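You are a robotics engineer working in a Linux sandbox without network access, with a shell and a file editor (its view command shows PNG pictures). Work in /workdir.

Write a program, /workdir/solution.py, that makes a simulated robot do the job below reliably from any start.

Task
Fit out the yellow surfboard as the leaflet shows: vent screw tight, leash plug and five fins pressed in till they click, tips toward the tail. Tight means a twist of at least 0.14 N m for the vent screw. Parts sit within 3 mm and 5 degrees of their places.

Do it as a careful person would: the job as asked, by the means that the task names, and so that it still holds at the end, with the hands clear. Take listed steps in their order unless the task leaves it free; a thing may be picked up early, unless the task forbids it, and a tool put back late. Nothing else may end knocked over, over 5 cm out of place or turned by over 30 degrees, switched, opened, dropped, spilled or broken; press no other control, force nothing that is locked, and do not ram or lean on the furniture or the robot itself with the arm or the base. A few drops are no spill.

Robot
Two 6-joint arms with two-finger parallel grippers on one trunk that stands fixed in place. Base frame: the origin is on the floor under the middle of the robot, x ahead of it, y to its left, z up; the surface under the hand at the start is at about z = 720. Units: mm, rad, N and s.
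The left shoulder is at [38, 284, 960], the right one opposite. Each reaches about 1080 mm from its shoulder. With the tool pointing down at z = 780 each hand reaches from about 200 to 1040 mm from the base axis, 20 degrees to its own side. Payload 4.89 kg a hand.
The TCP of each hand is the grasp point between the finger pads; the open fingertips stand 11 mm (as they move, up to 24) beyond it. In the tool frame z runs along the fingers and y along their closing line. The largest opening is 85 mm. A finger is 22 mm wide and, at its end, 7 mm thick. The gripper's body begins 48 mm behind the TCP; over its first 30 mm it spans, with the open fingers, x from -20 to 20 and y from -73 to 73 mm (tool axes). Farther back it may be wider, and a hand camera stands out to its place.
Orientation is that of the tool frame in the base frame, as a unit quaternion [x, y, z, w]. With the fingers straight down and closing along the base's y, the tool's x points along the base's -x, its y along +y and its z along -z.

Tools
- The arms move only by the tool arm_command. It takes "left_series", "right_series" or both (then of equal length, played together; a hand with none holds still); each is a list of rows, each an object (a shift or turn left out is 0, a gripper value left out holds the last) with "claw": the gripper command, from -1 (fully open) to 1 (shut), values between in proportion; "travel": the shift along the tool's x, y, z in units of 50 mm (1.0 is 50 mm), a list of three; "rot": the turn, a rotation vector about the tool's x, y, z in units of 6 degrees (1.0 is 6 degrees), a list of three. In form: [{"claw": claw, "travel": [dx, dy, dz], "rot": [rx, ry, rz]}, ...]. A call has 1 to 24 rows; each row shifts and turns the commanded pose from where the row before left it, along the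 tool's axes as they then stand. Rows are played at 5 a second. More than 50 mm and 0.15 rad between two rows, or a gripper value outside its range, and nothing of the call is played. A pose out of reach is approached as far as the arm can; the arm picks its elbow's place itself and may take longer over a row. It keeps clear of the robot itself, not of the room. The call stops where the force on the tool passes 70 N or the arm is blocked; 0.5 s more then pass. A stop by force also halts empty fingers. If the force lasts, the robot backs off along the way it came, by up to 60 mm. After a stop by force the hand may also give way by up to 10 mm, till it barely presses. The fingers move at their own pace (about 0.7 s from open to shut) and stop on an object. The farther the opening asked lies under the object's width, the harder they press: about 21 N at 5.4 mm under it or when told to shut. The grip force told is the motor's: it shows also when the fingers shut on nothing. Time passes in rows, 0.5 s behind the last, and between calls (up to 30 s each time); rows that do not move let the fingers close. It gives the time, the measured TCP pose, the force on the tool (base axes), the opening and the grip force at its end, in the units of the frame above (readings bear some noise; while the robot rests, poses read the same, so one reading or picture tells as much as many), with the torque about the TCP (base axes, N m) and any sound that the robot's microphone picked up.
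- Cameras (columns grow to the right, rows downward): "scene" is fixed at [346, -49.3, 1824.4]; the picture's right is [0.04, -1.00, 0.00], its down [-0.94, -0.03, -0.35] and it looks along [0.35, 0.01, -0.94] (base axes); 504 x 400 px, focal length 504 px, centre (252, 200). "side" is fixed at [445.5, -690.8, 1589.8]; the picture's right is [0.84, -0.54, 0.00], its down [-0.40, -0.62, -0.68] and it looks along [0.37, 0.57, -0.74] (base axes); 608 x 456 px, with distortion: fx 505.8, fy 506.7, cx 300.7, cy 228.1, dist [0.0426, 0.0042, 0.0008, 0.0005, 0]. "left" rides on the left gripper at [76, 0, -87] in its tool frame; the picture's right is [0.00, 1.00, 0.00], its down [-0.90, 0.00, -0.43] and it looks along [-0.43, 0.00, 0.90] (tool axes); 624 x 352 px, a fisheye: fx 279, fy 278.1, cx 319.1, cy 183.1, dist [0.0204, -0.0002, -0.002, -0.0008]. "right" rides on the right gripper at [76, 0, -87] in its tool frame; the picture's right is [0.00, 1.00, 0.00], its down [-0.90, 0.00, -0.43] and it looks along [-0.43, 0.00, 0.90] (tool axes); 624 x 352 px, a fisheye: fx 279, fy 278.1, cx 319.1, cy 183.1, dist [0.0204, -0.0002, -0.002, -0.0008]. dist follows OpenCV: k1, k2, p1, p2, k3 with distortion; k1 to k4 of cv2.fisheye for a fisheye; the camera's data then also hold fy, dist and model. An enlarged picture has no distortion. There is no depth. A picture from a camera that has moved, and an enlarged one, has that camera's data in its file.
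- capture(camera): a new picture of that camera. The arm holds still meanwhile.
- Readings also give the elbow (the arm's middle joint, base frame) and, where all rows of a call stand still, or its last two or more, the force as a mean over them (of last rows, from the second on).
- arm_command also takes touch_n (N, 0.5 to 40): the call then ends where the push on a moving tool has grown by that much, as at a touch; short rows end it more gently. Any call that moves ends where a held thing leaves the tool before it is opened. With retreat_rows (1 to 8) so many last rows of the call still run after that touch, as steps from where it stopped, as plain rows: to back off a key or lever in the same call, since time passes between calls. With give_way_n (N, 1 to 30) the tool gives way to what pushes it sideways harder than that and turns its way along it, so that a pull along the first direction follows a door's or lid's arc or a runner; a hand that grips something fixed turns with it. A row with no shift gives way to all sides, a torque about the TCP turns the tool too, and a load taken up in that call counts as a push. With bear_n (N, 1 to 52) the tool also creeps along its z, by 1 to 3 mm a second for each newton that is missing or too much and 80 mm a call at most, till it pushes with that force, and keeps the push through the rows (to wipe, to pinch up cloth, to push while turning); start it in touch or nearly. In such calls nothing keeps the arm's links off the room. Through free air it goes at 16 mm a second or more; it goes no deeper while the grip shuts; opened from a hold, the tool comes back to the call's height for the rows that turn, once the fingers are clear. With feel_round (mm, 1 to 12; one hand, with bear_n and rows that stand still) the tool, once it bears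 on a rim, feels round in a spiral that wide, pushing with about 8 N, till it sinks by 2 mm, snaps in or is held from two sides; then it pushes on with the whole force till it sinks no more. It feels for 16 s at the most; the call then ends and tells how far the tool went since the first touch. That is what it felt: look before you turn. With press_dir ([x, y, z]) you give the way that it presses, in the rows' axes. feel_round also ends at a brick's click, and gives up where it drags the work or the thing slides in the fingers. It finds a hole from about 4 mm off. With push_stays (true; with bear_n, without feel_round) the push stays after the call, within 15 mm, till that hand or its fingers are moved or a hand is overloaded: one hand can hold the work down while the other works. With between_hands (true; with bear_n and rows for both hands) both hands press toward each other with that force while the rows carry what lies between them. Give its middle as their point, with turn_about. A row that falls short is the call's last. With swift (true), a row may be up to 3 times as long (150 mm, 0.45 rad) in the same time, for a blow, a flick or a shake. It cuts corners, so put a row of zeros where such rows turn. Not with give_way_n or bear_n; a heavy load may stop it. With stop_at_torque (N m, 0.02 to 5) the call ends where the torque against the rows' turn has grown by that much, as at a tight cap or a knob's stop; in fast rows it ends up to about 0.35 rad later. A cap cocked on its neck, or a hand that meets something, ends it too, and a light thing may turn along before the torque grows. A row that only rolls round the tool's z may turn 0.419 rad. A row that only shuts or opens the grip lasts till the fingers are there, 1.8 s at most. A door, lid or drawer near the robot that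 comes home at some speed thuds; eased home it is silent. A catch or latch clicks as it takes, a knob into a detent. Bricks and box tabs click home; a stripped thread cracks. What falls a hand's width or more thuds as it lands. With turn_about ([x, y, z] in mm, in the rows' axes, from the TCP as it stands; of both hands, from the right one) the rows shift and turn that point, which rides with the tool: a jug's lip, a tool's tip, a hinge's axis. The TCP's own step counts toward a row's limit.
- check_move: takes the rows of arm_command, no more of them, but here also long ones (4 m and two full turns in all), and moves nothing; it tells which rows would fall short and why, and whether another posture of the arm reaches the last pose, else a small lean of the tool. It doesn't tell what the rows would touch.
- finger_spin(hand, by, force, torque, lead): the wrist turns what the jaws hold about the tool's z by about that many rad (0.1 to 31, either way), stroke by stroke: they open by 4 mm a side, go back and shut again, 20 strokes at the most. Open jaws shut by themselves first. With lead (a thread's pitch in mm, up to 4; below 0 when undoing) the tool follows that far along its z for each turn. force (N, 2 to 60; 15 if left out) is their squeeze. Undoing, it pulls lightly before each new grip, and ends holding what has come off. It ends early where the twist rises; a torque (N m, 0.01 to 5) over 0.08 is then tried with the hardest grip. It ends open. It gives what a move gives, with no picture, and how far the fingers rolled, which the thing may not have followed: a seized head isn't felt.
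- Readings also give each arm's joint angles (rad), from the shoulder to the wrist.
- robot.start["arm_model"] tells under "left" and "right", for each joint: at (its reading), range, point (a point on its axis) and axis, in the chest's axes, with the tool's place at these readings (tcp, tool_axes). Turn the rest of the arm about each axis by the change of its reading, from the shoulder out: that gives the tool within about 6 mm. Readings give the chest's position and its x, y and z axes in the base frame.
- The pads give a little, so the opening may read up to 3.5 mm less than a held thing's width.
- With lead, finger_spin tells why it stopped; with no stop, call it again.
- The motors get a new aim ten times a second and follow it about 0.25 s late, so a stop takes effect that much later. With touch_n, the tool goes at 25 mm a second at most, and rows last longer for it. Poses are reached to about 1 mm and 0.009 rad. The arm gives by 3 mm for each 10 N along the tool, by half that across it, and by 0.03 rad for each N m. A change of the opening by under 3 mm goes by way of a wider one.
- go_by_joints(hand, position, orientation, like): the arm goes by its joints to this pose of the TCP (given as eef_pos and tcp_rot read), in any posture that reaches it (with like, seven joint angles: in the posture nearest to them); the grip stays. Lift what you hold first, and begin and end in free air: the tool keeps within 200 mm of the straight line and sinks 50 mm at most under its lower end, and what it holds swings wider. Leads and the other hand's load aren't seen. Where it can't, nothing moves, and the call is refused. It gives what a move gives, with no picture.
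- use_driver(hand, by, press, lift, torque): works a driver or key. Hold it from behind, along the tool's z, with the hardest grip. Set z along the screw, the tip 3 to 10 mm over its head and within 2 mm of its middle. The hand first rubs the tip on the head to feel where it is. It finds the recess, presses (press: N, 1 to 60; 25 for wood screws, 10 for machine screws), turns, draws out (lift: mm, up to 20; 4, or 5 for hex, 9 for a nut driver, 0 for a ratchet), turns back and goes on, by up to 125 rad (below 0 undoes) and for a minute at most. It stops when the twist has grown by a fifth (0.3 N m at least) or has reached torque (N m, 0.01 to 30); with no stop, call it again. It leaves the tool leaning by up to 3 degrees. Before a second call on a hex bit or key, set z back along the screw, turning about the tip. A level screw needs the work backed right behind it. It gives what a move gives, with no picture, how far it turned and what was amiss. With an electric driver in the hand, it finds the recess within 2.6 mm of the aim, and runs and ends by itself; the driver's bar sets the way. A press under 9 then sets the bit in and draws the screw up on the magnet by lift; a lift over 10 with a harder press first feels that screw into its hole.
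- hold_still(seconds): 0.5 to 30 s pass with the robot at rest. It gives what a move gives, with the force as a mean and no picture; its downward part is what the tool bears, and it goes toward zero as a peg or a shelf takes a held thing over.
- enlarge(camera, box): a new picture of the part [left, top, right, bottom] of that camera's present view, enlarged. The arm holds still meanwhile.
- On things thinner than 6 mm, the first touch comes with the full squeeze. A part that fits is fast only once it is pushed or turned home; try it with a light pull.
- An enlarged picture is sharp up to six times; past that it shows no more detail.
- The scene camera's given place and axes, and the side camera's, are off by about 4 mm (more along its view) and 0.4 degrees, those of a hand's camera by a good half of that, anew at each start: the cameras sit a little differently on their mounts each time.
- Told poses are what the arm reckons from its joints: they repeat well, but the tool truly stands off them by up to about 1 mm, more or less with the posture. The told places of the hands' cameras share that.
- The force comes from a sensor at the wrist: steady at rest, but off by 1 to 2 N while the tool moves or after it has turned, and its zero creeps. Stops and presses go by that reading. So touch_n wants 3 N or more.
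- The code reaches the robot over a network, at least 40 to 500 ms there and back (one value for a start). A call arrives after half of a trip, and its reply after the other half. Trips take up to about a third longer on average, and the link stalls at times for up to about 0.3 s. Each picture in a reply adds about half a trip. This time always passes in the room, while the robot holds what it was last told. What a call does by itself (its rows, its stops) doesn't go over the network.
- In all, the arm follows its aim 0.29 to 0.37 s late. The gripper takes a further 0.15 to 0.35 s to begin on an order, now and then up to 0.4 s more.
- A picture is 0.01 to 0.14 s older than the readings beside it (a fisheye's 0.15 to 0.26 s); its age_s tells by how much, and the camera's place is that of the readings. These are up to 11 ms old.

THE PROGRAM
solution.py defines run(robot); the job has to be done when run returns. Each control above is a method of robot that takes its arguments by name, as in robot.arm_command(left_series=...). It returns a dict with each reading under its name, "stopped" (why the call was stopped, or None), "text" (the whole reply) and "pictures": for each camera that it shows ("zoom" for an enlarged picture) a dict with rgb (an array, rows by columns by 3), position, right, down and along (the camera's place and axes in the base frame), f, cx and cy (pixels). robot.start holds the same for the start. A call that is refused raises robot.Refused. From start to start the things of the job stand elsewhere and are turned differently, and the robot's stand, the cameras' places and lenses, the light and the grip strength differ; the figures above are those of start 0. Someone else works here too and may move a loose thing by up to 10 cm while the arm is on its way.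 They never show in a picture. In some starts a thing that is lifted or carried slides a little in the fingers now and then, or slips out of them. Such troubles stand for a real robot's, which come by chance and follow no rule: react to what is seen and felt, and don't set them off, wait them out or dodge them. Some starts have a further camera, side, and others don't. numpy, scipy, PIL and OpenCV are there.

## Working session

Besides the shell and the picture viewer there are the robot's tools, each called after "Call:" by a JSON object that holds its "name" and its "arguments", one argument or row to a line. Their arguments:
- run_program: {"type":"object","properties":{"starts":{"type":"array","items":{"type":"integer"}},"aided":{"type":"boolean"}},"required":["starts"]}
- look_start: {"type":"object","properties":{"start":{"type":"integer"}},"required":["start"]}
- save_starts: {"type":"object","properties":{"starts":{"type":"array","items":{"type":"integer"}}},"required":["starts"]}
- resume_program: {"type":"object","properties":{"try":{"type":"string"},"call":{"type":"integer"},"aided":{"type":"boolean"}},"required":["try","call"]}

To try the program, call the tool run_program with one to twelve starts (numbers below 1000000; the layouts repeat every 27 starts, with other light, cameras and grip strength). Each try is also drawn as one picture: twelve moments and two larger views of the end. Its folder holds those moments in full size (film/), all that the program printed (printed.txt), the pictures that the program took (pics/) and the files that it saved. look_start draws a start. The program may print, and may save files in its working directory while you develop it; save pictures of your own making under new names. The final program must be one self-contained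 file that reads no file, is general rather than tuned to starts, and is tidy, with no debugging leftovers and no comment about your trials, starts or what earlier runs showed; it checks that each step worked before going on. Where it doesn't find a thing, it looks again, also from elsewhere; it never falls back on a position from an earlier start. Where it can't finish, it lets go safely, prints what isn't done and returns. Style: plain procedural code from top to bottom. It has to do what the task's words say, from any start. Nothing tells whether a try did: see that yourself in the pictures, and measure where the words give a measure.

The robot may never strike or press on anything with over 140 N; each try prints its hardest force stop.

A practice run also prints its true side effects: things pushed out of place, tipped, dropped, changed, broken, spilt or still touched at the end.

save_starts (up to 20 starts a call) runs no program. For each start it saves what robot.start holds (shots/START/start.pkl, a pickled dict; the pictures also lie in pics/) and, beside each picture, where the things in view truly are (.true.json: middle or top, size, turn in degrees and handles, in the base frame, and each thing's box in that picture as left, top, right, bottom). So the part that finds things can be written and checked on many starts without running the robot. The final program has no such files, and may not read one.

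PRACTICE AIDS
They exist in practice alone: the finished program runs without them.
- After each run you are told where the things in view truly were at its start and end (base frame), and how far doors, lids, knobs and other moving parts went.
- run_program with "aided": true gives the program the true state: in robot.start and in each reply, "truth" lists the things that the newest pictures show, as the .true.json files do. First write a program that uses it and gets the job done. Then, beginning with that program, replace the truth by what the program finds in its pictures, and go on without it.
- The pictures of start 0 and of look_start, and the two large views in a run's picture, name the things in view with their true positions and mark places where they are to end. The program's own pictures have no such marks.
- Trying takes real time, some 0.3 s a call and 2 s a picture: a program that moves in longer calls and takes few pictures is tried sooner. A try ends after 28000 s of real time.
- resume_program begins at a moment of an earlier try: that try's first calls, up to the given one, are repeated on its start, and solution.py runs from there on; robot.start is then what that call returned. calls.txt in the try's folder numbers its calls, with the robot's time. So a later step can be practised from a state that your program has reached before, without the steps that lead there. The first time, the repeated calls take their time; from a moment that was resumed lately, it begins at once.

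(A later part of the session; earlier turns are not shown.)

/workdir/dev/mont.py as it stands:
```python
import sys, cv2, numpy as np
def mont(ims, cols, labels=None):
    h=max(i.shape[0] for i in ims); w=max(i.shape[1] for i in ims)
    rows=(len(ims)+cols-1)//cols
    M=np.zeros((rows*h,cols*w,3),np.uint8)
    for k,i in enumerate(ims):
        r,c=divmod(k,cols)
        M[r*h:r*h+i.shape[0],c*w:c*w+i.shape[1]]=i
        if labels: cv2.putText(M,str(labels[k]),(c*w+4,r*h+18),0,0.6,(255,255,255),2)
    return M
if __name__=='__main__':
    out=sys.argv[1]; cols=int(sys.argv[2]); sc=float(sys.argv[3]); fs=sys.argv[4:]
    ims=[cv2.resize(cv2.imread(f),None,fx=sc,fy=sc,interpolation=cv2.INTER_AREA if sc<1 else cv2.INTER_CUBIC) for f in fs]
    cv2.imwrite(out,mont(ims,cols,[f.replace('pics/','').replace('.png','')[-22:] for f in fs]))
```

View /workdir/dev/m1.png

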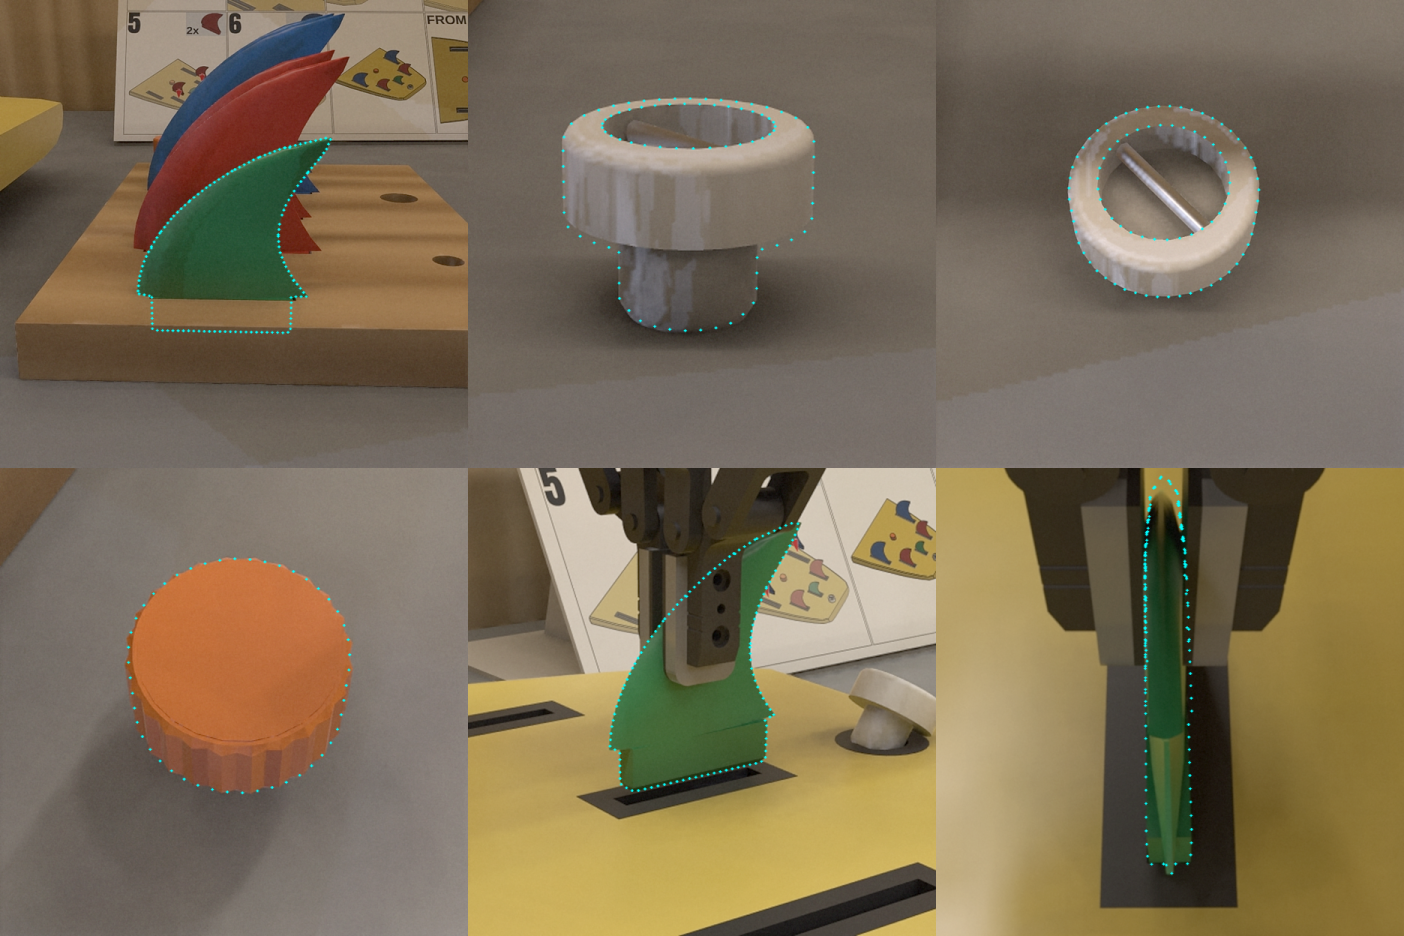

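```bash
cd /workdir; ls dev; cat dev/p0_head.py dev/p1_io.py
```

```text
base.py
boards.pkl
dbg.py
e1.py
e2.py
e3.py
e4.py
e5.py
fin0.pkl
fin1.pkl
kin.py
lib.py
m1.png
m2.png
m3.png
mont.py
p0_head.py
p1_io.py
p2_shapes.py
p3_fit.py
t1.py
t2.py
t3.py
t4.py
t5.py
t6.py
t7.py
t8.py
tr.py
vis.py
"""Fits out the surfboard in the leaflet's order: vent screw, leash plug, small, medium and large fins.

Units are mm, rad, N. A pose is a 4 x 4 matrix in the robot's base frame.
"""
import cv2
import numpy as np
from scipy import ndimage
from scipy.optimize import least_squares
from scipy.spatial.transform import Rotation

HANDS = ("left", "right")
OTHER = {"left": "right", "right": "left"}
SIDE = {"left": 1, "right": -1}
X, Y, Z = np.eye(3)

# What the program knows at the moment: readings, commanded poses, where things are.
reading = {}
commanded = {}
world = {}


class Trouble(Exception):
    """A step did not work; the caller looks again and tries anew."""


# ---------------------------------------------------------------- geometry

def unit(v):
    v = np.asarray(v, float)
    return v / np.maximum(np.linalg.norm(v, axis=-1, keepdims=True), 1e-12)


def make_pose(position=(0, 0, 0), rotation=np.eye(3)):
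    pose = np.eye(4)
    pose[:3, :3], pose[:3, 3] = rotation, position
    return pose


def turn(axis, degrees):
    return make_pose(rotation=Rotation.from_rotvec(unit(axis) * np.radians(degrees)).as_matrix())


def shifted(pose, by):
    return make_pose(pose[:3, 3] + by, pose[:3, :3])


def nudged(pose, step):
    """The pose shifted by step[:3] and turned by the rotation vector step[3:], both in its own axes."""
    return pose @ make_pose(step[:3], Rotation.from_rotvec(step[3:]).as_matrix())


def inverse(pose):
    return make_pose(-pose[:3, :3].T @ pose[:3, 3], pose[:3, :3].T)


def apply(pose, points):
    return np.asarray(points, float) @ pose[:3, :3].T + pose[:3, 3]


def frame(position, z_axis, y_hint):
    """The pose with this z axis whose y axis comes nearest to the hint."""
    z_axis = unit(z_axis)
    x_axis = unit(np.cross(y_hint, z_axis))
    return make_pose(position, np.stack([x_axis, np.cross(z_axis, x_axis), z_axis], 1))


def heading(degrees):
    return np.array([np.cos(np.radians(degrees)), np.sin(np.radians(degrees)), 0.0])


def difference(a, b):
    """Shift and rotation vector, in base axes, that take pose a to pose b."""
    return b[:3, 3] - a[:3, 3], Rotation.from_matrix(b[:3, :3] @ a[:3, :3].T).as_rotvec()


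def apart(a, b):
    shift, twist = difference(a, b)
    return np.linalg.norm(shift), np.degrees(np.linalg.norm(twist))


def angle_between(a, b):
    return np.degrees(np.arccos(np.clip(unit(a) @ unit(b), -1, 1)))


def line(start, goal, step, turn_step=0.13):
    """Poses on the straight way from start (left out) to goal."""
    shift, twist = difference(start, goal)
    count = int(max(1, np.ceil(np.linalg.norm(shift) / step), np.ceil(np.linalg.norm(twist) / turn_step)))
    return [make_pose(start[:3, 3] + shift * k / count,
                      Rotation.from_rotvec(twist * k / count).as_matrix() @ start[:3, :3])
            for k in range(1, count + 1)]


# ---------------------------------------------------------------- arm kinematics

UPPER_ARM, FOREARM, WRIST_ASIDE, WRIST_AHEAD, WRIST_TO_TCP = 425.0, 392.0, 134.0, 100.0, 242.0
# Base turn, shoulder, elbow, wrist pitch, wrist yaw, roll; with a margin to the stops and singularities.
JOINT_LOW = np.array([-1.9, -1.2, 0.2, -1.0, 0.3, -2.9])
JOINT_HIGH = np.array([1.9, 1.8, 2.6, 4.6, 2.84, 2.9])


def arm_base(hand):
    return np.array([60.0, 420.0 * SIDE[hand], 960.0])


def joints_for(hand, pose):
    """The joint angles for a pose of the tool with the elbow up, or None if it is out of reach."""
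    side = SIDE[hand]
    tool_x, tool_z = pose[:3, 0], pose[:3, 2]
    wx, wy, wz = pose[:3, 3] - WRIST_TO_TCP * tool_z - arm_base(hand)
    radius = np.hypot(wx, wy)
    if radius < 2 * WRIST_ASIDE:
        return None
    azimuth = np.arctan2(wy, wx) + side * np.arcsin(WRIST_ASIDE / radius)
    c, s = np.cos(azimuth), np.sin(azimuth)
    pitch = np.arctan2(-(tool_z[0] * c + tool_z[1] * s), -tool_z[2])
    yaw = np.pi / 2 + side * np.arcsin(np.clip(tool_z[1] * c - tool_z[0] * s, -1, 1))
    ahead = np.array([c * np.cos(pitch), s * np.cos(pitch), -np.sin(pitch)])
    roll = -side * np.arctan2(pose[:3, 1] @ ahead, -tool_x @ ahead)
    out = wx * c + wy * s - WRIST_AHEAD * np.cos(pitch)
    up = wz + WRIST_AHEAD * np.sin(pitch)
    bend = (out ** 2 + up ** 2 - UPPER_ARM ** 2 - FOREARM ** 2) / (2 * UPPER_ARM * FOREARM)
    if abs(bend) > 1:
        return None
    elbow = np.arccos(bend)
    shoulder = np.arctan2(out, up) - np.arctan2(FOREARM * np.sin(elbow), UPPER_ARM + FOREARM * np.cos(elbow))
    joints = np.array([-side * azimuth, shoulder, elbow, shoulder + elbow - pitch, yaw, roll])
    return joints if np.all((joints > JOINT_LOW) & (joints < JOINT_HIGH)) else None


def arm_frames(hand, joints):
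    """The tool's pose and the corner points of the arm, from the shoulder to the flange."""
    side = SIDE[hand]
    base_turn, shoulder, elbow, wrist, yaw, roll = joints
    out = np.array([np.cos(base_turn), -side * np.sin(base_turn), 0.0])
    inward = -side * np.array([-out[1], out[0], 0.0])
    pitch = shoulder + elbow - wrist
    ahead = out * np.cos(pitch) - Z * np.sin(pitch)
    tool_z = (-Z * np.cos(pitch) - out * np.sin(pitch)) * np.sin(yaw) + inward * np.cos(yaw)
    tool_x = -ahead * np.cos(roll) + side * np.cross(tool_z, ahead) * np.sin(roll)
    at_elbow = arm_base(hand) + UPPER_ARM * (out * np.sin(shoulder) + Z * np.cos(shoulder))
    at_wrist = at_elbow + FOREARM * (out * np.sin(shoulder + elbow) + Z * np.cos(shoulder + elbow))
    centre = at_wrist + WRIST_ASIDE * inward + WRIST_AHEAD * ahead
    corners = np.array([arm_base(hand) + 138 * inward, at_elbow + 138 * inward, at_elbow + 7 * inward,
                        at_wrist + 7 * inward, at_wrist + WRIST_ASIDE * inward, centre, centre + 100 * tool_z])
    rotation = np.stack([tool_x, np.cross(tool_z, tool_x), tool_z], 1)
    return make_pose(centre + WRIST_TO_TCP * tool_z, rotation), corners


# ---------------------------------------------------------------- commands and readings

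def note(reply):
    reading.update({key: value for key, value in reply.items() if key != "pictures"})
    return reply


def tool_pose(hand):
    return make_pose(reading[hand + "_eef_pos"], Rotation.from_quat(reading[hand + "_tcp_rot"]).as_matrix())


def arm_joints(hand):
    return np.delete(np.array(reading[hand + "_joint angles"], float), 2)


def gap(hand):
    return reading[hand + "_finger_gap"]


def force(hand):
    return np.array(reading[hand + "_contact_force"], float)


def claw(width):
    return float(np.clip(1 - 2 * width / 85, -1, 1))


def follow(robot, paths, widths=None, **options):
    """Plays each hand's list of poses, all hands together. Gives why the robot stopped, or None."""
    count = max(len(path) for path in paths.values())
    heard = ""
    for first in range(0, count, 24):
        series = {}
        for hand, path in paths.items():
            rows = []
            for k in range(first, min(first + 24, count)):
                pose = path[min(k, len(path) - 1)]
                step, commanded[hand] = inverse(commanded[hand]) @ pose, pose
                rows.append({"travel": (step[:3, 3] / 50).tolist(),
                             "rot": (Rotation.from_matrix(step[:3, :3]).as_rotvec(degrees=True) / 6).tolist()})
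                if widths and hand in widths:
                    rows[-1]["claw"] = claw(widths[hand])
            series[hand + "_series"] = rows
        reply = note(robot.arm_command(**series, **options))
        heard += reply["text"]
        reading["text"] = heard
        if reply["stopped"] or "bear_n" in options or "give_way_n" in options:
            commanded.update({hand: tool_pose(hand) for hand in paths})
        if reply["stopped"]:
            return reply["stopped"]
    return None


def set_fingers(robot, hand, width):
    follow(robot, {hand: [commanded[hand]]}, {hand: width})


def joint_line(hand, start, goal, step):
    """Tool poses on the straight way in joint space, no more than step apart."""
    count = 1
    while True:
        poses = [arm_frames(hand, start + (goal - start) * k / count)[0] for k in range(count + 1)]
        sizes = np.array([apart(a, b) for a, b in zip(poses, poses[1:])]) / [step, 7.5]
        if sizes.max() <= 1:
            return poses[1:]
        count = max(count + 1, int(count * sizes.max()))


# ---------------------------------------------------------------- cameras

CAMERA_IN_TOOL = make_pose([76.0, 0.0, -87.0], np.array([[0, 1, 0], [-0.9035, 0, -0.4286], [-0.4286, 0, 0.9035]]).T)


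def as_view(picture, camera):
    """A picture with the pose that its camera is told to have, and the one it is found to have."""
    told = make_pose(picture["position"], np.stack([picture[key] for key in ("right", "down", "along")], 1))
    return dict(picture, camera=camera, told=told, pose=nudged(told, world["mount"].get(camera, np.zeros(6))))


def project(view, points):
    local = (np.asarray(points, float) - view["pose"][:3, 3]) @ view["pose"][:3, :3]
    x, y, z = local[..., 0], local[..., 1], local[..., 2]
    if view.get("model") == "fisheye":
        off_axis = np.maximum(np.hypot(x, y), 1e-9)
        theta = np.arctan2(off_axis, z)
        scale = theta * np.polyval(np.append(view["dist"][::-1], 1), theta ** 2) / off_axis
    else:
        scale = 1 / np.maximum(z, 1e-3)
        if view.get("model") == "radial":
            r2 = np.minimum((x * x + y * y) * scale ** 2, 4)
            scale = scale * (1 + view["dist"][0] * r2 + view["dist"][1] * r2 ** 2)
    return np.stack([view["cx"] - 0.5 + view["f"] * x * scale,
                     view["cy"] - 0.5 + view.get("fy", view["f"]) * y * scale], -1)


def capture(robot, camera):
    return as_view(note(robot.capture(camera=camera))["pictures"][camera], camera)


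def present_view(camera):
    """The camera's geometry as it stands now, without a new picture."""
    view = world["lens"][camera]
    if camera in HANDS:
        return dict(view, pose=nudged(tool_pose(camera) @ CAMERA_IN_TOOL, world["mount"][camera]))
    return view


def close_up(robot, camera, centre, radius):
    """An enlarged picture of a ball of space."""
    view = present_view(camera)
    height, width = view["rgb"].shape[:2]
    pixels = project(view, centre + radius * np.vstack([view["pose"][:3, :2].T, -view["pose"][:3, :2].T]))
    low = np.clip(np.minimum(pixels.min(0), pixels.mean(0) - 25), 0, [width - 50, height - 50])
    high = np.clip(np.maximum(pixels.max(0), low + 50), 50, [width, height])
    box = [int(value) for value in (*low, *high)]
    return as_view(note(robot.enlarge(camera=camera, box=box))["pictures"]["zoom"], camera)


def looking(eye, target, camera_side):
    """The tool pose that puts the hand's camera at eye, aimed at target, on that side of the hand."""
    along = unit(np.asarray(target, float) - eye)
    return frame(eye, along, -np.asarray(camera_side, float)) @ inverse(CAMERA_IN_TOOL)


def begin(robot):
    note(robot.start)
    commanded.update({hand: tool_pose(hand) for hand in HANDS})
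    world["mount"] = {hand: np.zeros(6) for hand in HANDS}
    world["lens"] = {camera: as_view(picture, camera) for camera, picture in robot.start["pictures"].items()}
```

```bash
cd /workdir; cat dev/p2_shapes.py dev/p3_fit.py
```

```text
# ---------------------------------------------------------------- shapes of the things
# Board frame: origin in the leash socket on the deck, x toward the tail, z up.
# Part frames: origin on the face that seats on the deck, z up; x toward a fin's tip or along the plug's bar.

TABLE_Z, HOLDER_TOP, DECK_Z = 720.0, 742.0, 782.0
TAB_DEPTH = 14.0
FINS = {"small fin": (52.0, 60.0), "medium fin": (72.0, 85.0), "large fin": (90.0, 102.0)}  # tab length, height
ROUNDS = {"vent screw": (13.7, 14.0, 4.7, 11.0), "leash plug": (16.0, 12.0, 9.0, 13.0)}  # head r, h; shank r, length
STEPS = [("vent screw", -238, 0), ("leash plug", 0, 0), ("small fin", -83, 0), ("medium fin", -113, 98),
         ("medium fin", -113, -98), ("large fin", -238, 145), ("large fin", -238, -145)]
HOLDER_SLOTS = [("small fin", -100), ("medium fin", -50), ("medium fin", 0), ("large fin", 50), ("large fin", 100)]
HOLDER_SIZE, HOLDER_SLOT_X = (190.0, 250.0), -26.0
BOARD_RAIL = [(31, 102), (10, 122), (-30, 137), (-110, 158), (-200, 176), (-300, 193), (-540, 212), (-1200, 212)]
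# Height, leading edge and trailing edge of a blade, as shares of its height and of its root's length.
BLADE = np.array([[0, -0.003, 1.005], [0.1, 0.007, 0.931], [0.2, 0.033, 0.874], [0.3, 0.076, 0.837],
                  [0.4, 0.135, 0.828], [0.5, 0.208, 0.837], [0.6, 0.302, 0.87], [0.7, 0.418, 0.923],
                  [0.8, 0.56, 0.99], [0.88, 0.70, 1.05], [0.94, 0.84, 1.088], [1, 1.08, 1.108]])


def ring(radius, z, count=32):
    angles = np.linspace(0, 2 * np.pi, count, endpoint=False)
    return np.stack([radius * np.cos(angles), radius * np.sin(angles), np.full(count, float(z))], 1)


def plate(length, width, z):
    return np.array([[x * length / 2, y * width / 2, z] for x, y in ((1, 1), (-1, 1), (-1, -1), (1, -1))], float)


def blade_edges(kind, z):
    """x of the leading and of the trailing edge at this height over the root."""
    tab, height = FINS[kind]
    return [(np.interp(z / height, BLADE[:, 0], BLADE[:, k]) - 0.5) * (tab + 11) for k in (1, 2)]


def make_shape(kind):
    """A part as a list of convex pieces, each given by its corners."""
    if kind in FINS:
        tab, height = FINS[kind]
        sections = []
        for share in BLADE[:, 0]:
            front, rear = blade_edges(kind, share * height)
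            sections.append(np.array([[front + along * (rear - front), side * wide * (3.5 - 1.5 * share), share * height]
                                      for along, wide in ((0, 0.1), (0.08, 0.7), (0.35, 1), (1, 0.1)) for side in (1, -1)]))
        foot = np.vstack([plate(tab, 7, 0), plate(tab, 7, 1.2 - TAB_DEPTH), plate(tab - 2.4, 4.6, -TAB_DEPTH)])
        return [foot] + [np.vstack(pair) for pair in zip(sections, sections[1:])]
    radius, height, shank, length = ROUNDS[kind]
    if kind == "vent screw":
        return [np.vstack([ring(radius - 0.8, 0), ring(radius, 1), ring(radius, height - 1), ring(radius - 0.8, height)]),
                np.vstack([ring(shank, 0), ring(shank, 2 - length), ring(3.9, -length)])]
    return [np.vstack([ring(radius, 0), ring(radius, height - 2), ring(radius - 0.6, height - 0.6), ring(radius - 2, height)]),
            np.vstack([ring(shank, 0), ring(shank, 2 - length), ring(shank - 1.6, -length)])]


def make_flange(kind):
    if kind in FINS:
        return plate(FINS[kind][0] + 16.7, 23.9, 0)
    return ring(12.2 if kind == "vent screw" else 16.15, 0)


SHAPES = {kind: make_shape(kind) for kind in (*FINS, *ROUNDS)}
FLANGES = [make_flange(kind) + [x, y, 0] for kind, x, y in STEPS]


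def seat(step, hand=None):
    """Where the part of a step belongs, as that hand reckons it."""
    _, x, y = STEPS[step]
    return world["board_by"].get(hand, world["board"]) @ make_pose([x, y, 0])


# ---------------------------------------------------------------- shape of the robot, as balls (x, y, z, radius)

def fingertip(width):
    """How far the fingertips stand beyond the TCP at this opening."""
    return float(np.interp(width, [0, 20, 32, 45, 65, 85], [24, 24, 23.2, 21.8, 17.6, 11]))


def bar(start, end, radius, spacing=1.3):
    count = int(np.ceil(np.linalg.norm(np.subtract(end, start)) / (spacing * radius))) + 1
    return np.column_stack([np.linspace(start, end, count), np.full(count, float(radius))])


def hand_balls(width):
    """The hand in its tool frame; the fourth number of a ball is its radius."""
    half, tip = width / 2, fingertip(width)
    knuckle = np.interp(width, [0, 20, 45, 85], [-68, -72, -79, -92])
    bars = [bar([0, 0, -112], [0, 0, -150], 41), bar([0, -20, -84], [0, 20, -84], 24), bar([0, -12, -63], [0, 12, -63], 17),
            bar([-40, 0, -95], [-40, 0, -110], 21), bar([40, 0, -120], [70, 0, -105], 10), bar([85, 0, -100], [85, 0, -100], 23)]
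    for side in (1, -1):
        for x in (-7.5, 0, 7.5):
            bars.append(bar([x, side * (half + 3.5), tip - 3.5], [x, side * (half + 3.5), tip - 36], 3.5, 1.6))
        for x in (-3, 3):
            bars.append(bar([x, side * (half + 8.5), tip - 11], [x, side * (half + 8.5), tip - 38], 5))
        for x in (-7, 7):
            bars.append(bar([x, side * (half + 9), tip - 45], [x, side * (half + 23), tip - 48], 8.5))
            bars.append(bar([x * 1.6, side * (half + 8), tip - 52], [x * 1.6, side * 15, -72], 8))
        bars.append(bar([0, side * (half + 25), tip - 50], [0, side * 63, knuckle], 10))
    return np.vstack(bars)


def placed(pose, balls):
    return np.column_stack([apply(pose, balls[:, :3]), balls[:, 3]])


def arm_balls(corners):
    """Upper arm, forearm and wrist between the arm's corner points."""
    _, shoulder_end, elbow, wrist_start, wrist_bend, centre, flange = corners
    aside, ahead, along = unit(wrist_bend - wrist_start), unit(centre - wrist_bend), unit(flange - centre)
    return np.vstack([bar(corners[0], shoulder_end, 65), bar(shoulder_end, elbow, 70), bar(elbow, wrist_start, 50, 1),
                      bar(wrist_start - 20 * aside, wrist_bend, 50), bar(wrist_bend - 20 * ahead, centre, 50),
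                      bar(centre - 20 * along, flange - 25 * along, 50)])


def hand_now(hand):
    return placed(tool_pose(hand), hand_balls(gap(hand)))


# ---------------------------------------------------------------- fitting shapes to pictures

def ramp(values, low, high):
    return np.clip((values - low) / (high - low), 0, 1)


def evidence(view, kind):
    """A picture that is about 1 on things of this colour and 0 beside them; for the pale plug, the log colours."""
    store = view.setdefault("evidence", {})
    if kind not in store:
        rgb = cv2.GaussianBlur(view["rgb"].astype(np.float32), (0, 0), 0.8) + 5
        logs = np.log(rgb)
        red, blue = logs[..., 0] - logs[..., 1], logs[..., 2] - logs[..., 1]
        orange = ramp(-blue / np.maximum(red, 0.1), 0.6, 0.9)
        if kind == "socket":
            yellow = rgb[..., 0] + rgb[..., 1] - 2 * rgb[..., 2]
            image = 1 - yellow / max(np.percentile(yellow, 90), 40)
        else:
            image = {"board": lambda: ramp(-blue, 0.45, 0.75) * ramp(-blue - 2.4 * red, 0, 0.15),
                     "holder": lambda: ramp(red, 0.12, 0.24) * ramp(-blue, 0.2, 0.4) * (1 - ramp(-blue - 2.4 * red, 0, 0.15)),
                     "vent screw": lambda: ramp(red, 0.27, 0.62) * orange,
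                     "small fin": lambda: ramp(-red, 0, 0.3) * ramp(-blue, 0, 0.25),
                     "medium fin": lambda: ramp(red, 0.35, 0.75) * (1 - orange),
                     "large fin": lambda: ramp(blue - red, 0.15, 0.55) * ramp(blue, 0, 0.2),
                     "leash plug": lambda: 2.5 * logs}[kind]()
        store[kind] = np.float32(image)
    return store[kind]


def sample(image, pixels):
    pixels = np.float32(pixels)
    flat = pixels.reshape(len(pixels), -1, 2)
    values = cv2.remap(image, flat[..., 0], flat[..., 1], cv2.INTER_LINEAR, borderMode=cv2.BORDER_REPLICATE)
    return values.reshape(pixels.shape[:-1] + image.shape[2:])


def pixel_size(view, point):
    return np.linalg.norm(point - view["pose"][:3, 3]) / view["f"]


def in_picture(view, pixels, border=4):
    height, width = view["rgb"].shape[:2]
    inside = (pixels > border).all(-1) & (pixels < [width - 1 - border, height - 1 - border]).all(-1)
    if view.get("model") == "fisheye":
        inside &= np.linalg.norm(pixels - [view["cx"], view["cy"]], axis=-1) < 1.05 * view["f"]
    return inside


def draw_pieces(view, pieces, pose, mask):
    for piece in pieces:
        corners = np.clip(project(view, apply(pose, piece)), -3000, 3000)
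        cv2.fillConvexPoly(mask, cv2.convexHull(np.int32(np.round(corners * 8))), 1, shift=3)
    return mask


def blank(view):
    return np.zeros(view["rgb"].shape[:2], np.uint8)


def draw_balls(view, balls, mask, margin=1.5):
    ahead = balls[(balls[:, :3] - view["pose"][:3, 3]) @ view["pose"][:3, 2] > balls[:, 3] + 10]
    pixels = project(view, ahead[:, :3])
    rims = project(view, ahead[:, :3] + (ahead[:, 3:] + margin) * view["pose"][:3, 0])
    for pixel, radius in zip(np.clip(pixels, -3000, 3000), np.linalg.norm(rims - pixels, axis=1)):
        cv2.circle(mask, (int(pixel[0]), int(pixel[1])), int(min(radius, 2000)) + 1, 1, -1)
    return mask


def outline(view, pieces, pose, spacing=2.0):
    """Points on a thing's outline, in its own frame, and the outward directions there in the picture."""
    gap_px = max(2.0, spacing / pixel_size(view, pose[:3, 3]))
    points, normals = [], []
    for piece in pieces:
        pixels = project(view, apply(pose, piece))
        hull = cv2.convexHull(np.float32(pixels), returnPoints=False)[:, 0]
        hull = np.append(hull, hull[0])
        sides = np.diff(pixels[hull], axis=0)
        run = np.append(0, np.cumsum(np.linalg.norm(sides, axis=1)))
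        at = np.arange(0.5, min(run[-1] / gap_px, 500)) * gap_px
        points.append(np.stack([np.interp(at, run, piece[hull, k]) for k in range(3)], 1))
        normals.append(unit(sides[np.searchsorted(run, at) - 1][:, ::-1] * [1, -1]))
    points, normals = np.vstack(points), np.vstack(normals)
    beyond = project(view, apply(pose, points)) + 2.5 * normals
    free = sample(draw_pieces(view, pieces, pose, blank(view)), beyond) == 0
    return points[free], normals[free]


def plug_creases(view, pose, spacing):
    """The rim of the plug's cup, or of its shank's end, whichever faces the camera."""
    eye = apply(inverse(pose), view["pose"][:3, 3])
    radius, z = (11.0, 12.0) if eye[2] > 0 else (7.4, -13.0)
    points = ring(radius, z, int(2 * np.pi * radius / spacing))
    if abs(unit(eye)[2]) < 0.25:
        points = points[:0]
    tangents = project(view, apply(pose, points + 0.02 * np.cross(Z, points))) - project(view, apply(pose, points))
    return points, unit(tangents[:, ::-1] * [1, -1])


def edges_of(view, kind, pose, pieces=None, spacing=2.0):
    """The points of a thing's edges that this view can show, with their normals."""
    points, normals = outline(view, SHAPES[kind] if pieces is None else pieces, pose, spacing)
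    if kind == "leash plug":
        points, normals = (np.vstack(pair) for pair in zip((points, normals), plug_creases(view, pose, spacing)))
    pixels = project(view, apply(pose, points))
    shown = in_picture(view, pixels)
    if "hidden" in view and len(points):
        shown &= sample(view["hidden"], pixels) == 0
    return points[shown], normals[shown]


def match_edges(view, kind, pose, reach, pieces=None):
    """Looks across the outline for the real edge. Gives points, normals, the pixels found, and which count."""
    points, normals = edges_of(view, kind, pose, pieces)
    if not len(points):
        return points, normals, normals, np.zeros(0, bool)
    reach_px = max(1.5, reach / pixel_size(view, pose[:3, 3]))
    offsets = np.arange(-np.ceil(reach_px) - 2, np.ceil(reach_px) + 2.1, 0.5)
    pixels = project(view, apply(pose, points))
    across = pixels[:, None] + offsets[:, None] * normals[:, None]
    along = normals[:, None, ::-1] * [1, -1]
    profile = sum(sample(evidence(view, kind), across + k * along) for k in (-1.5, 0, 1.5)) / 3
    drop = profile[:, :-6] - profile[:, 6:]
    if drop.ndim == 3:
        drop = np.linalg.norm(drop, axis=2) / np.sqrt(3)
    offsets = offsets[3:-3]
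    peak = np.zeros_like(drop)
    peak[:, 1:-1] = drop[:, 1:-1] * ((drop[:, 1:-1] >= drop[:, :-2]) & (drop[:, 1:-1] > drop[:, 2:]))
    best = np.clip((np.minimum(peak, 0.5) * (1 - 0.6 * (offsets / offsets[-1]) ** 2)).argmax(1), 1, len(offsets) - 2)
    index = np.arange(len(points))
    before, top, after = (drop[index, best + k] for k in (-1, 0, 1))
    found = offsets[best] + np.clip(0.25 * (before - after) / np.minimum(before - 2 * top + after, -1e-4), -0.5, 0.5)
    return points, normals, pixels + found[:, None] * normals, peak[index, best] > (0.1 if profile.ndim == 3 else 0.17)


def misfit(view, pose, match):
    """Distances in mm from the outline to the edges that were found."""
    points, normals, found, good = match
    return ((project(view, apply(pose, points[good])) - found[good]) * normals[good]).sum(1) * pixel_size(view, pose[:3, 3])


def support(views, kind, pose, pieces=None):
    """The share of the outline in view that has an edge right under it, and how many points are in view."""
    hits = count = 0
    for view in views:
        tolerance = max(0.6, 1.2 * pixel_size(view, pose[:3, 3]))
        match = match_edges(view, kind, pose, 1.5 * tolerance, pieces)
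        hits += np.sum(np.abs(misfit(view, pose, match)) < tolerance)
        count += len(match[0])
    return hits / max(count, 1), count


def refine(views, kind, pose, freedom, reach, pieces=None):
    """Draws a pose onto the edges. freedom tells how far it may be off along and about its axes (mm, degrees)."""
    scale = np.array(freedom, float) * np.repeat([1, np.pi / 180], 3)
    start, step = pose, np.zeros(6)
    for reach_now in np.geomspace(reach, 0.7, 5):
        matches = [match_edges(view, kind, pose, reach_now, pieces) for view in views]
        for _ in range(3):
            errors = [np.concatenate([misfit(view, nudged(start, (step + probe) * scale), match)
                                      for view, match in zip(views, matches)])
                      for probe in np.vstack([np.zeros(6), 1e-3 * np.eye(6)])]
            slope = (np.array(errors[1:]) - errors[0]) / 1e-3
            noise = max(0.3, reach_now / 3)
            weight = 0.3 / (noise ** 2 + errors[0] ** 2)
            step -= np.linalg.solve((slope * weight) @ slope.T + np.eye(6), slope @ (weight * errors[0]) + step)
        pose = nudged(start, step * scale)
    return pose


def scan(views, kind, turns, places, grain=0.6):
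    """Scores a thing's outline in each attitude at each place. Gives (score, pose), the best of each attitude first."""
    centre = places.mean(0)
    slopes = []
    for view in views:
        blur = max(1.0, 1.5 * grain / pixel_size(view, centre))
        soft = cv2.GaussianBlur(evidence(view, kind), (0, 0), blur)
        soft = soft.reshape(soft.shape[:2] + (-1,))
        slopes.append([np.float32(np.gradient(soft, axis=axis) * 2.5 * blur) for axis in (1, 0)])
    results = []
    for attitude in turns:
        total, count = np.zeros(len(places)), 0
        pose = shifted(attitude, centre)
        for view, (by_column, by_row) in zip(views, slopes):
            points, normals = edges_of(view, kind, pose, spacing=5 * grain)
            if len(points):
                pixels = project(view, apply(pose, points)) + (project(view, places - centre + pose[:3, 3])
                                                               - project(view, pose[:3, 3]))[:, None]
                du, dv = sample(by_column, pixels), sample(by_row, pixels)
                across = du * normals[:, :1] + dv * normals[:, 1:]
                along = dv * normals[:, :1] - du * normals[:, 1:]
                across = np.abs(across) if kind == "leash plug" else -across
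                total += np.clip((across - np.abs(along)).mean(2) / 0.35, 0, 1).sum(1)
                count += len(points)
        results.append((total.max() / max(count, 10), shifted(attitude, places[total.argmax()])))
    return sorted(results, key=lambda result: -result[0])
```

```bash
cd /workdir; cat dev/dbg.py dev/lib.py; echo ------; cat dev/t5.py; echo -----; cat dev/t2.py; echo ----
```

```text
import pickle, time
def show(tag,h):
    r=reading
    print(tag,r['time'],r[h+'_eef_pos'],'F',r[h+'_contact_force'],'T',r[h+'_ft_torque'],'gap',r[h+'_finger_gap'],r[h+'_grasp_force'],[l[:200] for l in r['text'].split('\n') if not l.startswith(('left_','right_','chest','time','left joints','right joints'))])
def jgo(robot,goals,widths=None,step=45):
    paths={}
    for h,g in goals.items():
        q=joints_for(h,g); assert q is not None,(h,g)
        paths[h]=joint_line(h,arm_joints(h),q,step-3)+[g]
    return follow(robot,paths,widths)
def lgo(robot,h,g,step=30,width=None,**kw):
    return follow(robot,{h:line(commanded[h],g,step)},None if width is None else {h:width},**kw)
def down(p,cam_az,tilt=0):
    "tool down, camera toward azimuth cam_az; tilt>0 leans the wrist to the camera's side"
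    return frame(np.array(p,float),-Z,np.cross(-Z,heading(cam_az)))@turn(Y,-tilt)
def keep(name,v,**extra):
    pickle.dump(dict(view=v,reading={k:x for k,x in reading.items() if k!='text'},**extra),open(name+'.pkl','wb'))
def true(name): return [t for t in reading.get('truth',[]) if t['name']==name]

def timed(robot):
    import types
    T={}
    class P: pass
    p=P(); p.start=robot.start; p.Refused=robot.Refused; p.T=T
    def wrap(n):
        def f(**k):
            t=time.time(); r=getattr(robot,n)(**k); e=T.setdefault(n,[0,0.]); e[0]+=1; e[1]+=time.time()-t; return r
        return f
    for n in 'arm_command capture enlarge check_move finger_spin hold_still go_by_joints'.split(): setattr(p,n,wrap(n))
    return p
import os,sys,glob,pickle
D='/workdir/dev/'
sys.path.insert(0,D)
for _f in sorted(glob.glob(D+'p[0-9]_*.py'))+[D+'dbg.py']:
    exec(compile(open(_f).read(),_f,'exec'))
from mont import mont
np.set_printoptions(suppress=True,precision=2,linewidth=200)
def ld(run,n): return pickle.load(open(glob.glob(f'/workdir/runs/{run:03d}_*/{n}.pkl')[0],'rb'))
def tp(d,h): return make_pose(d['reading'][h+'_eef_pos'],Rotation.from_quat(d['reading'][h+'_tcp_rot']).as_matrix())
def save(ims,cols,labels=None,name='m1',scale=1):
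    M=mont([np.ascontiguousarray(i[...,::-1]) for i in ims],cols,labels)
    if scale!=1: M=cv2.resize(M,None,fx=scale,fy=scale,interpolation=cv2.INTER_AREA)
    cv2.imwrite(D+name+'.png',M)
def bright(I,g=.6): return (255*(I/255.)**g).astype(np.uint8)
def rect(view,T,xs,ys):
    A,B=np.meshgrid(xs,ys); u=project(view,apply(T,np.stack([A,B,0*A],-1))).astype(np.float32)
    return cv2.remap(view['rgb'],u[...,0],u[...,1],cv2.INTER_LINEAR)
def grid(I,xs,ys,step=10):
    I=I.copy(); O=I.copy()
    for v in range(int(np.ceil(xs.min()/step))*step,int(xs.max())+1,step):
        i=int(np.argmin(abs(xs-v))); O[:,i]=(0,255,255) if v%(5*step) else (255,0,255)
    for v in range(int(np.ceil(ys.min()/step))*step,int(ys.max())+1,step):
        i=int(np.argmin(abs(ys-v))); O[i]=(0,255,255) if v%(5*step) else (255,0,255)
    return (I*.6+O*.4).astype(np.uint8)
def overlay(view,kind,pose,pieces=None,g=.7,I=None,col=(0,255,255)):
    I=bright(view['rgb'],g).copy() if I is None else I
    p,n=edges_of(view,kind,pose,pieces)
    for u in project(view,apply(pose,p)): cv2.circle(I,(int(u[0]*8),int(u[1]*8)),10,col,-1,cv2.LINE_AA,3)
    return I
def pic(run,name,cam='x'):
    import vis
    world.setdefault('mount',{}); return as_view(vis.load(glob.glob(f'/workdir/runs/{run:03d}_*/pics/{name}.png')[0]),cam)
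def pr(T): return f"{T[:3,3].round(1)} x{T[:3,0].round(2)} z{T[:3,2].round(3)}"
------
exec(open('/workdir/dev/lib.py').read())
def edges(view,pts,tan,out,reach):
    img=view.setdefault('soft',cv2.GaussianBlur(view['rgb'].astype(np.float32),(0,0),.8))
    px=project(view,pts); t=unit(project(view,pts+.2*tan)-px); n=t[:,::-1]*[1,-1]
    n*=np.sign(((project(view,pts+.2*out)-px)*n).sum(1))[:,None]
    s=np.arange(-reach-3,reach+3.01,.5); U=(px[:,None]+s[None,:,None]*n[:,None]).astype(np.float32)
    P=cv2.remap(img,U[...,0],U[...,1],cv2.INTER_CUBIC); y=P[...,0]+P[...,1]-2*P[...,2]
    g=y[:,2:]-y[:,:-2]; k=np.clip(g[:,4:-4].argmax(1)+4,1,g.shape[1]-2); i=np.arange(len(px))
    a,b,c=g[i,k-1],g[i,k],g[i,k+1]; d=s[k+1]+.25*(a-c)/np.minimum(a-2*b+c,-1e-3)
    h,w=img.shape[:2]
    ok=(b>12)&(abs(d)<reach)&(px[:,0]>8)&(px[:,0]<w-8)&(px[:,1]>8)&(px[:,1]<h-8)
    return px+d[:,None]*n,n,ok
def model(g):
    u1,u2,v2,u3,v3,u4,l1,l2,l3,w,d0,d4=g; P=[];T=[];O=[]
    for (u,d) in((0,d0),(u4,d4)):
        a=np.linspace(0,2*np.pi,32,endpoint=False); o=np.stack([np.cos(a),np.sin(a),0*a],1)
        P.append(o*d/2+[u,0,0]);O.append(o);T.append(np.cross(Z,o))
    for u,v,l in((u1,0,l1),(u2,v2,l2),(u2,-v2,l2),(u3,v3,l3),(u3,-v3,l3)):
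        for o,t,a,b,n in((Y,X,w,l,14),(-Y,X,w,l,14),(X,Y,l,w,6),(-X,Y,l,w,6)):
            s=np.linspace(-1,1,n)[:,None]*(b/2-3); P.append([u,v,0]+o*a/2+s*t);O.append(o+0*s);T.append(t+0*s)
    return map(np.vstack,(P,T,O))
g0=np.array([83,113,98,238,145,238,68.6,88.5,106.8,24.2,33,25.])
for H,h in(('L','left'),('R','right')):
  for free in(0,1):
    V=[ld(9,f'cal{H}{k}')['view'] for k in range(4)]; VZ=ld(9,f'cal{H}z1')['view']
    x=np.r_[np.zeros(6),780,-17,782,90,g0]
    def B(x): return shifted(turn(Z,x[9]),x[6:9])
    def vv(v,x): return dict(v,pose=nudged(v['told'],x[:6]*[1,1,1,.01,.01,.01]))
    for reach in(8,4,2,2):
        P,T,O=model(x[10:]); E=[edges(vv(v,x),apply(B(x),P),T@B(x)[:3,:3].T,O@B(x)[:3,:3].T,reach) for v in V]
        def res(x):
            P,_,_=model(x[10:]); r=[((project(vv(v,x),apply(B(x),P))-e)*n).sum(1)[ok] for v,(e,n,ok) in zip(V,E)]
            return np.concatenate(r+[(x[10:]-g0)*(.01 if free else 100),[(x[14]-145)*100]])
        r=least_squares(res,x,loss='cauchy',f_scale=reach/6); x=r.x
    print(h,'mount',x[:6],'board',x[6:10],'\n  geo',x[10:],'rms',np.median(abs(r.fun))*1.48,len(r.fun))
    P,T,O=model(x[10:])
    for v in V+[VZ]:
        e,n,ok=edges(vv(v,x),apply(B(x),P),T@B(x)[:3,:3].T,O@B(x)[:3,:3].T,5 if v is VZ else 2)
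        r=least_squares(lambda d:((project(vv(v,x),apply(B(x),P)+[d[0],d[1],0])-e)*n).sum(1)[ok],[0,0],loss='cauchy',f_scale=.3)
        if free: print('     shift',r.x,np.median(abs(r.fun))*1.48,ok.sum())
-----
from vis import *
from mont import mont
from tr import truth
import os
os.chdir('/workdir')
PAT=np.array([[0,0],[83,0],[113,98],[113,-98],[238,145],[238,-145],[238,0]],float)
out={}; ims=[]
for s in range(27):
    d=pickle.load(open(f'shots/{s}/start.pkl','rb'))
    pts=[]
    for cn in ('scene','side','left'):
        c=d['pictures'][cn]
        I=top(c,782,500,1150,-300,500,1.)
        hsv=cv2.cvtColor(I,cv2.COLOR_RGB2HSV)
        y=((hsv[...,0]>18)&(hsv[...,0]<32)&(hsv[...,1]>140)&(hsv[...,2]>60)).astype(np.uint8)
        n,l,st,ce=cv2.connectedComponentsWithStats(1-y)
        pts+=[ce[i]+[500,-300] for i in range(1,n) if 200<st[i,4]<3500]
    pts=np.array(pts); best=None
    for a in np.radians(np.arange(60,120,1.)):
        R=np.array([[np.cos(a),-np.sin(a)],[np.sin(a),np.cos(a)]]); Q=PAT@R.T
        for p in pts:
            for q in Q:
                D=np.linalg.norm(pts[:,None]-(Q+p-q),axis=2).min(1); sc=np.exp(-D**2/50).sum()
                if best is None or sc>best[0]: best=(sc,p-q,np.degrees(a))
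    out[s]=(best[1],best[2]); print(s,best[1].round(),best[2].round(),round(best[0],1))
    I=top(d['pictures']['scene'],725,450,1250,-500,350,2.)
    ims.append(np.ascontiguousarray(I.transpose(1,0,2)[::-1,::-1,::-1]))
pickle.dump(out,open('dev/boards.pkl','wb'))
----
```

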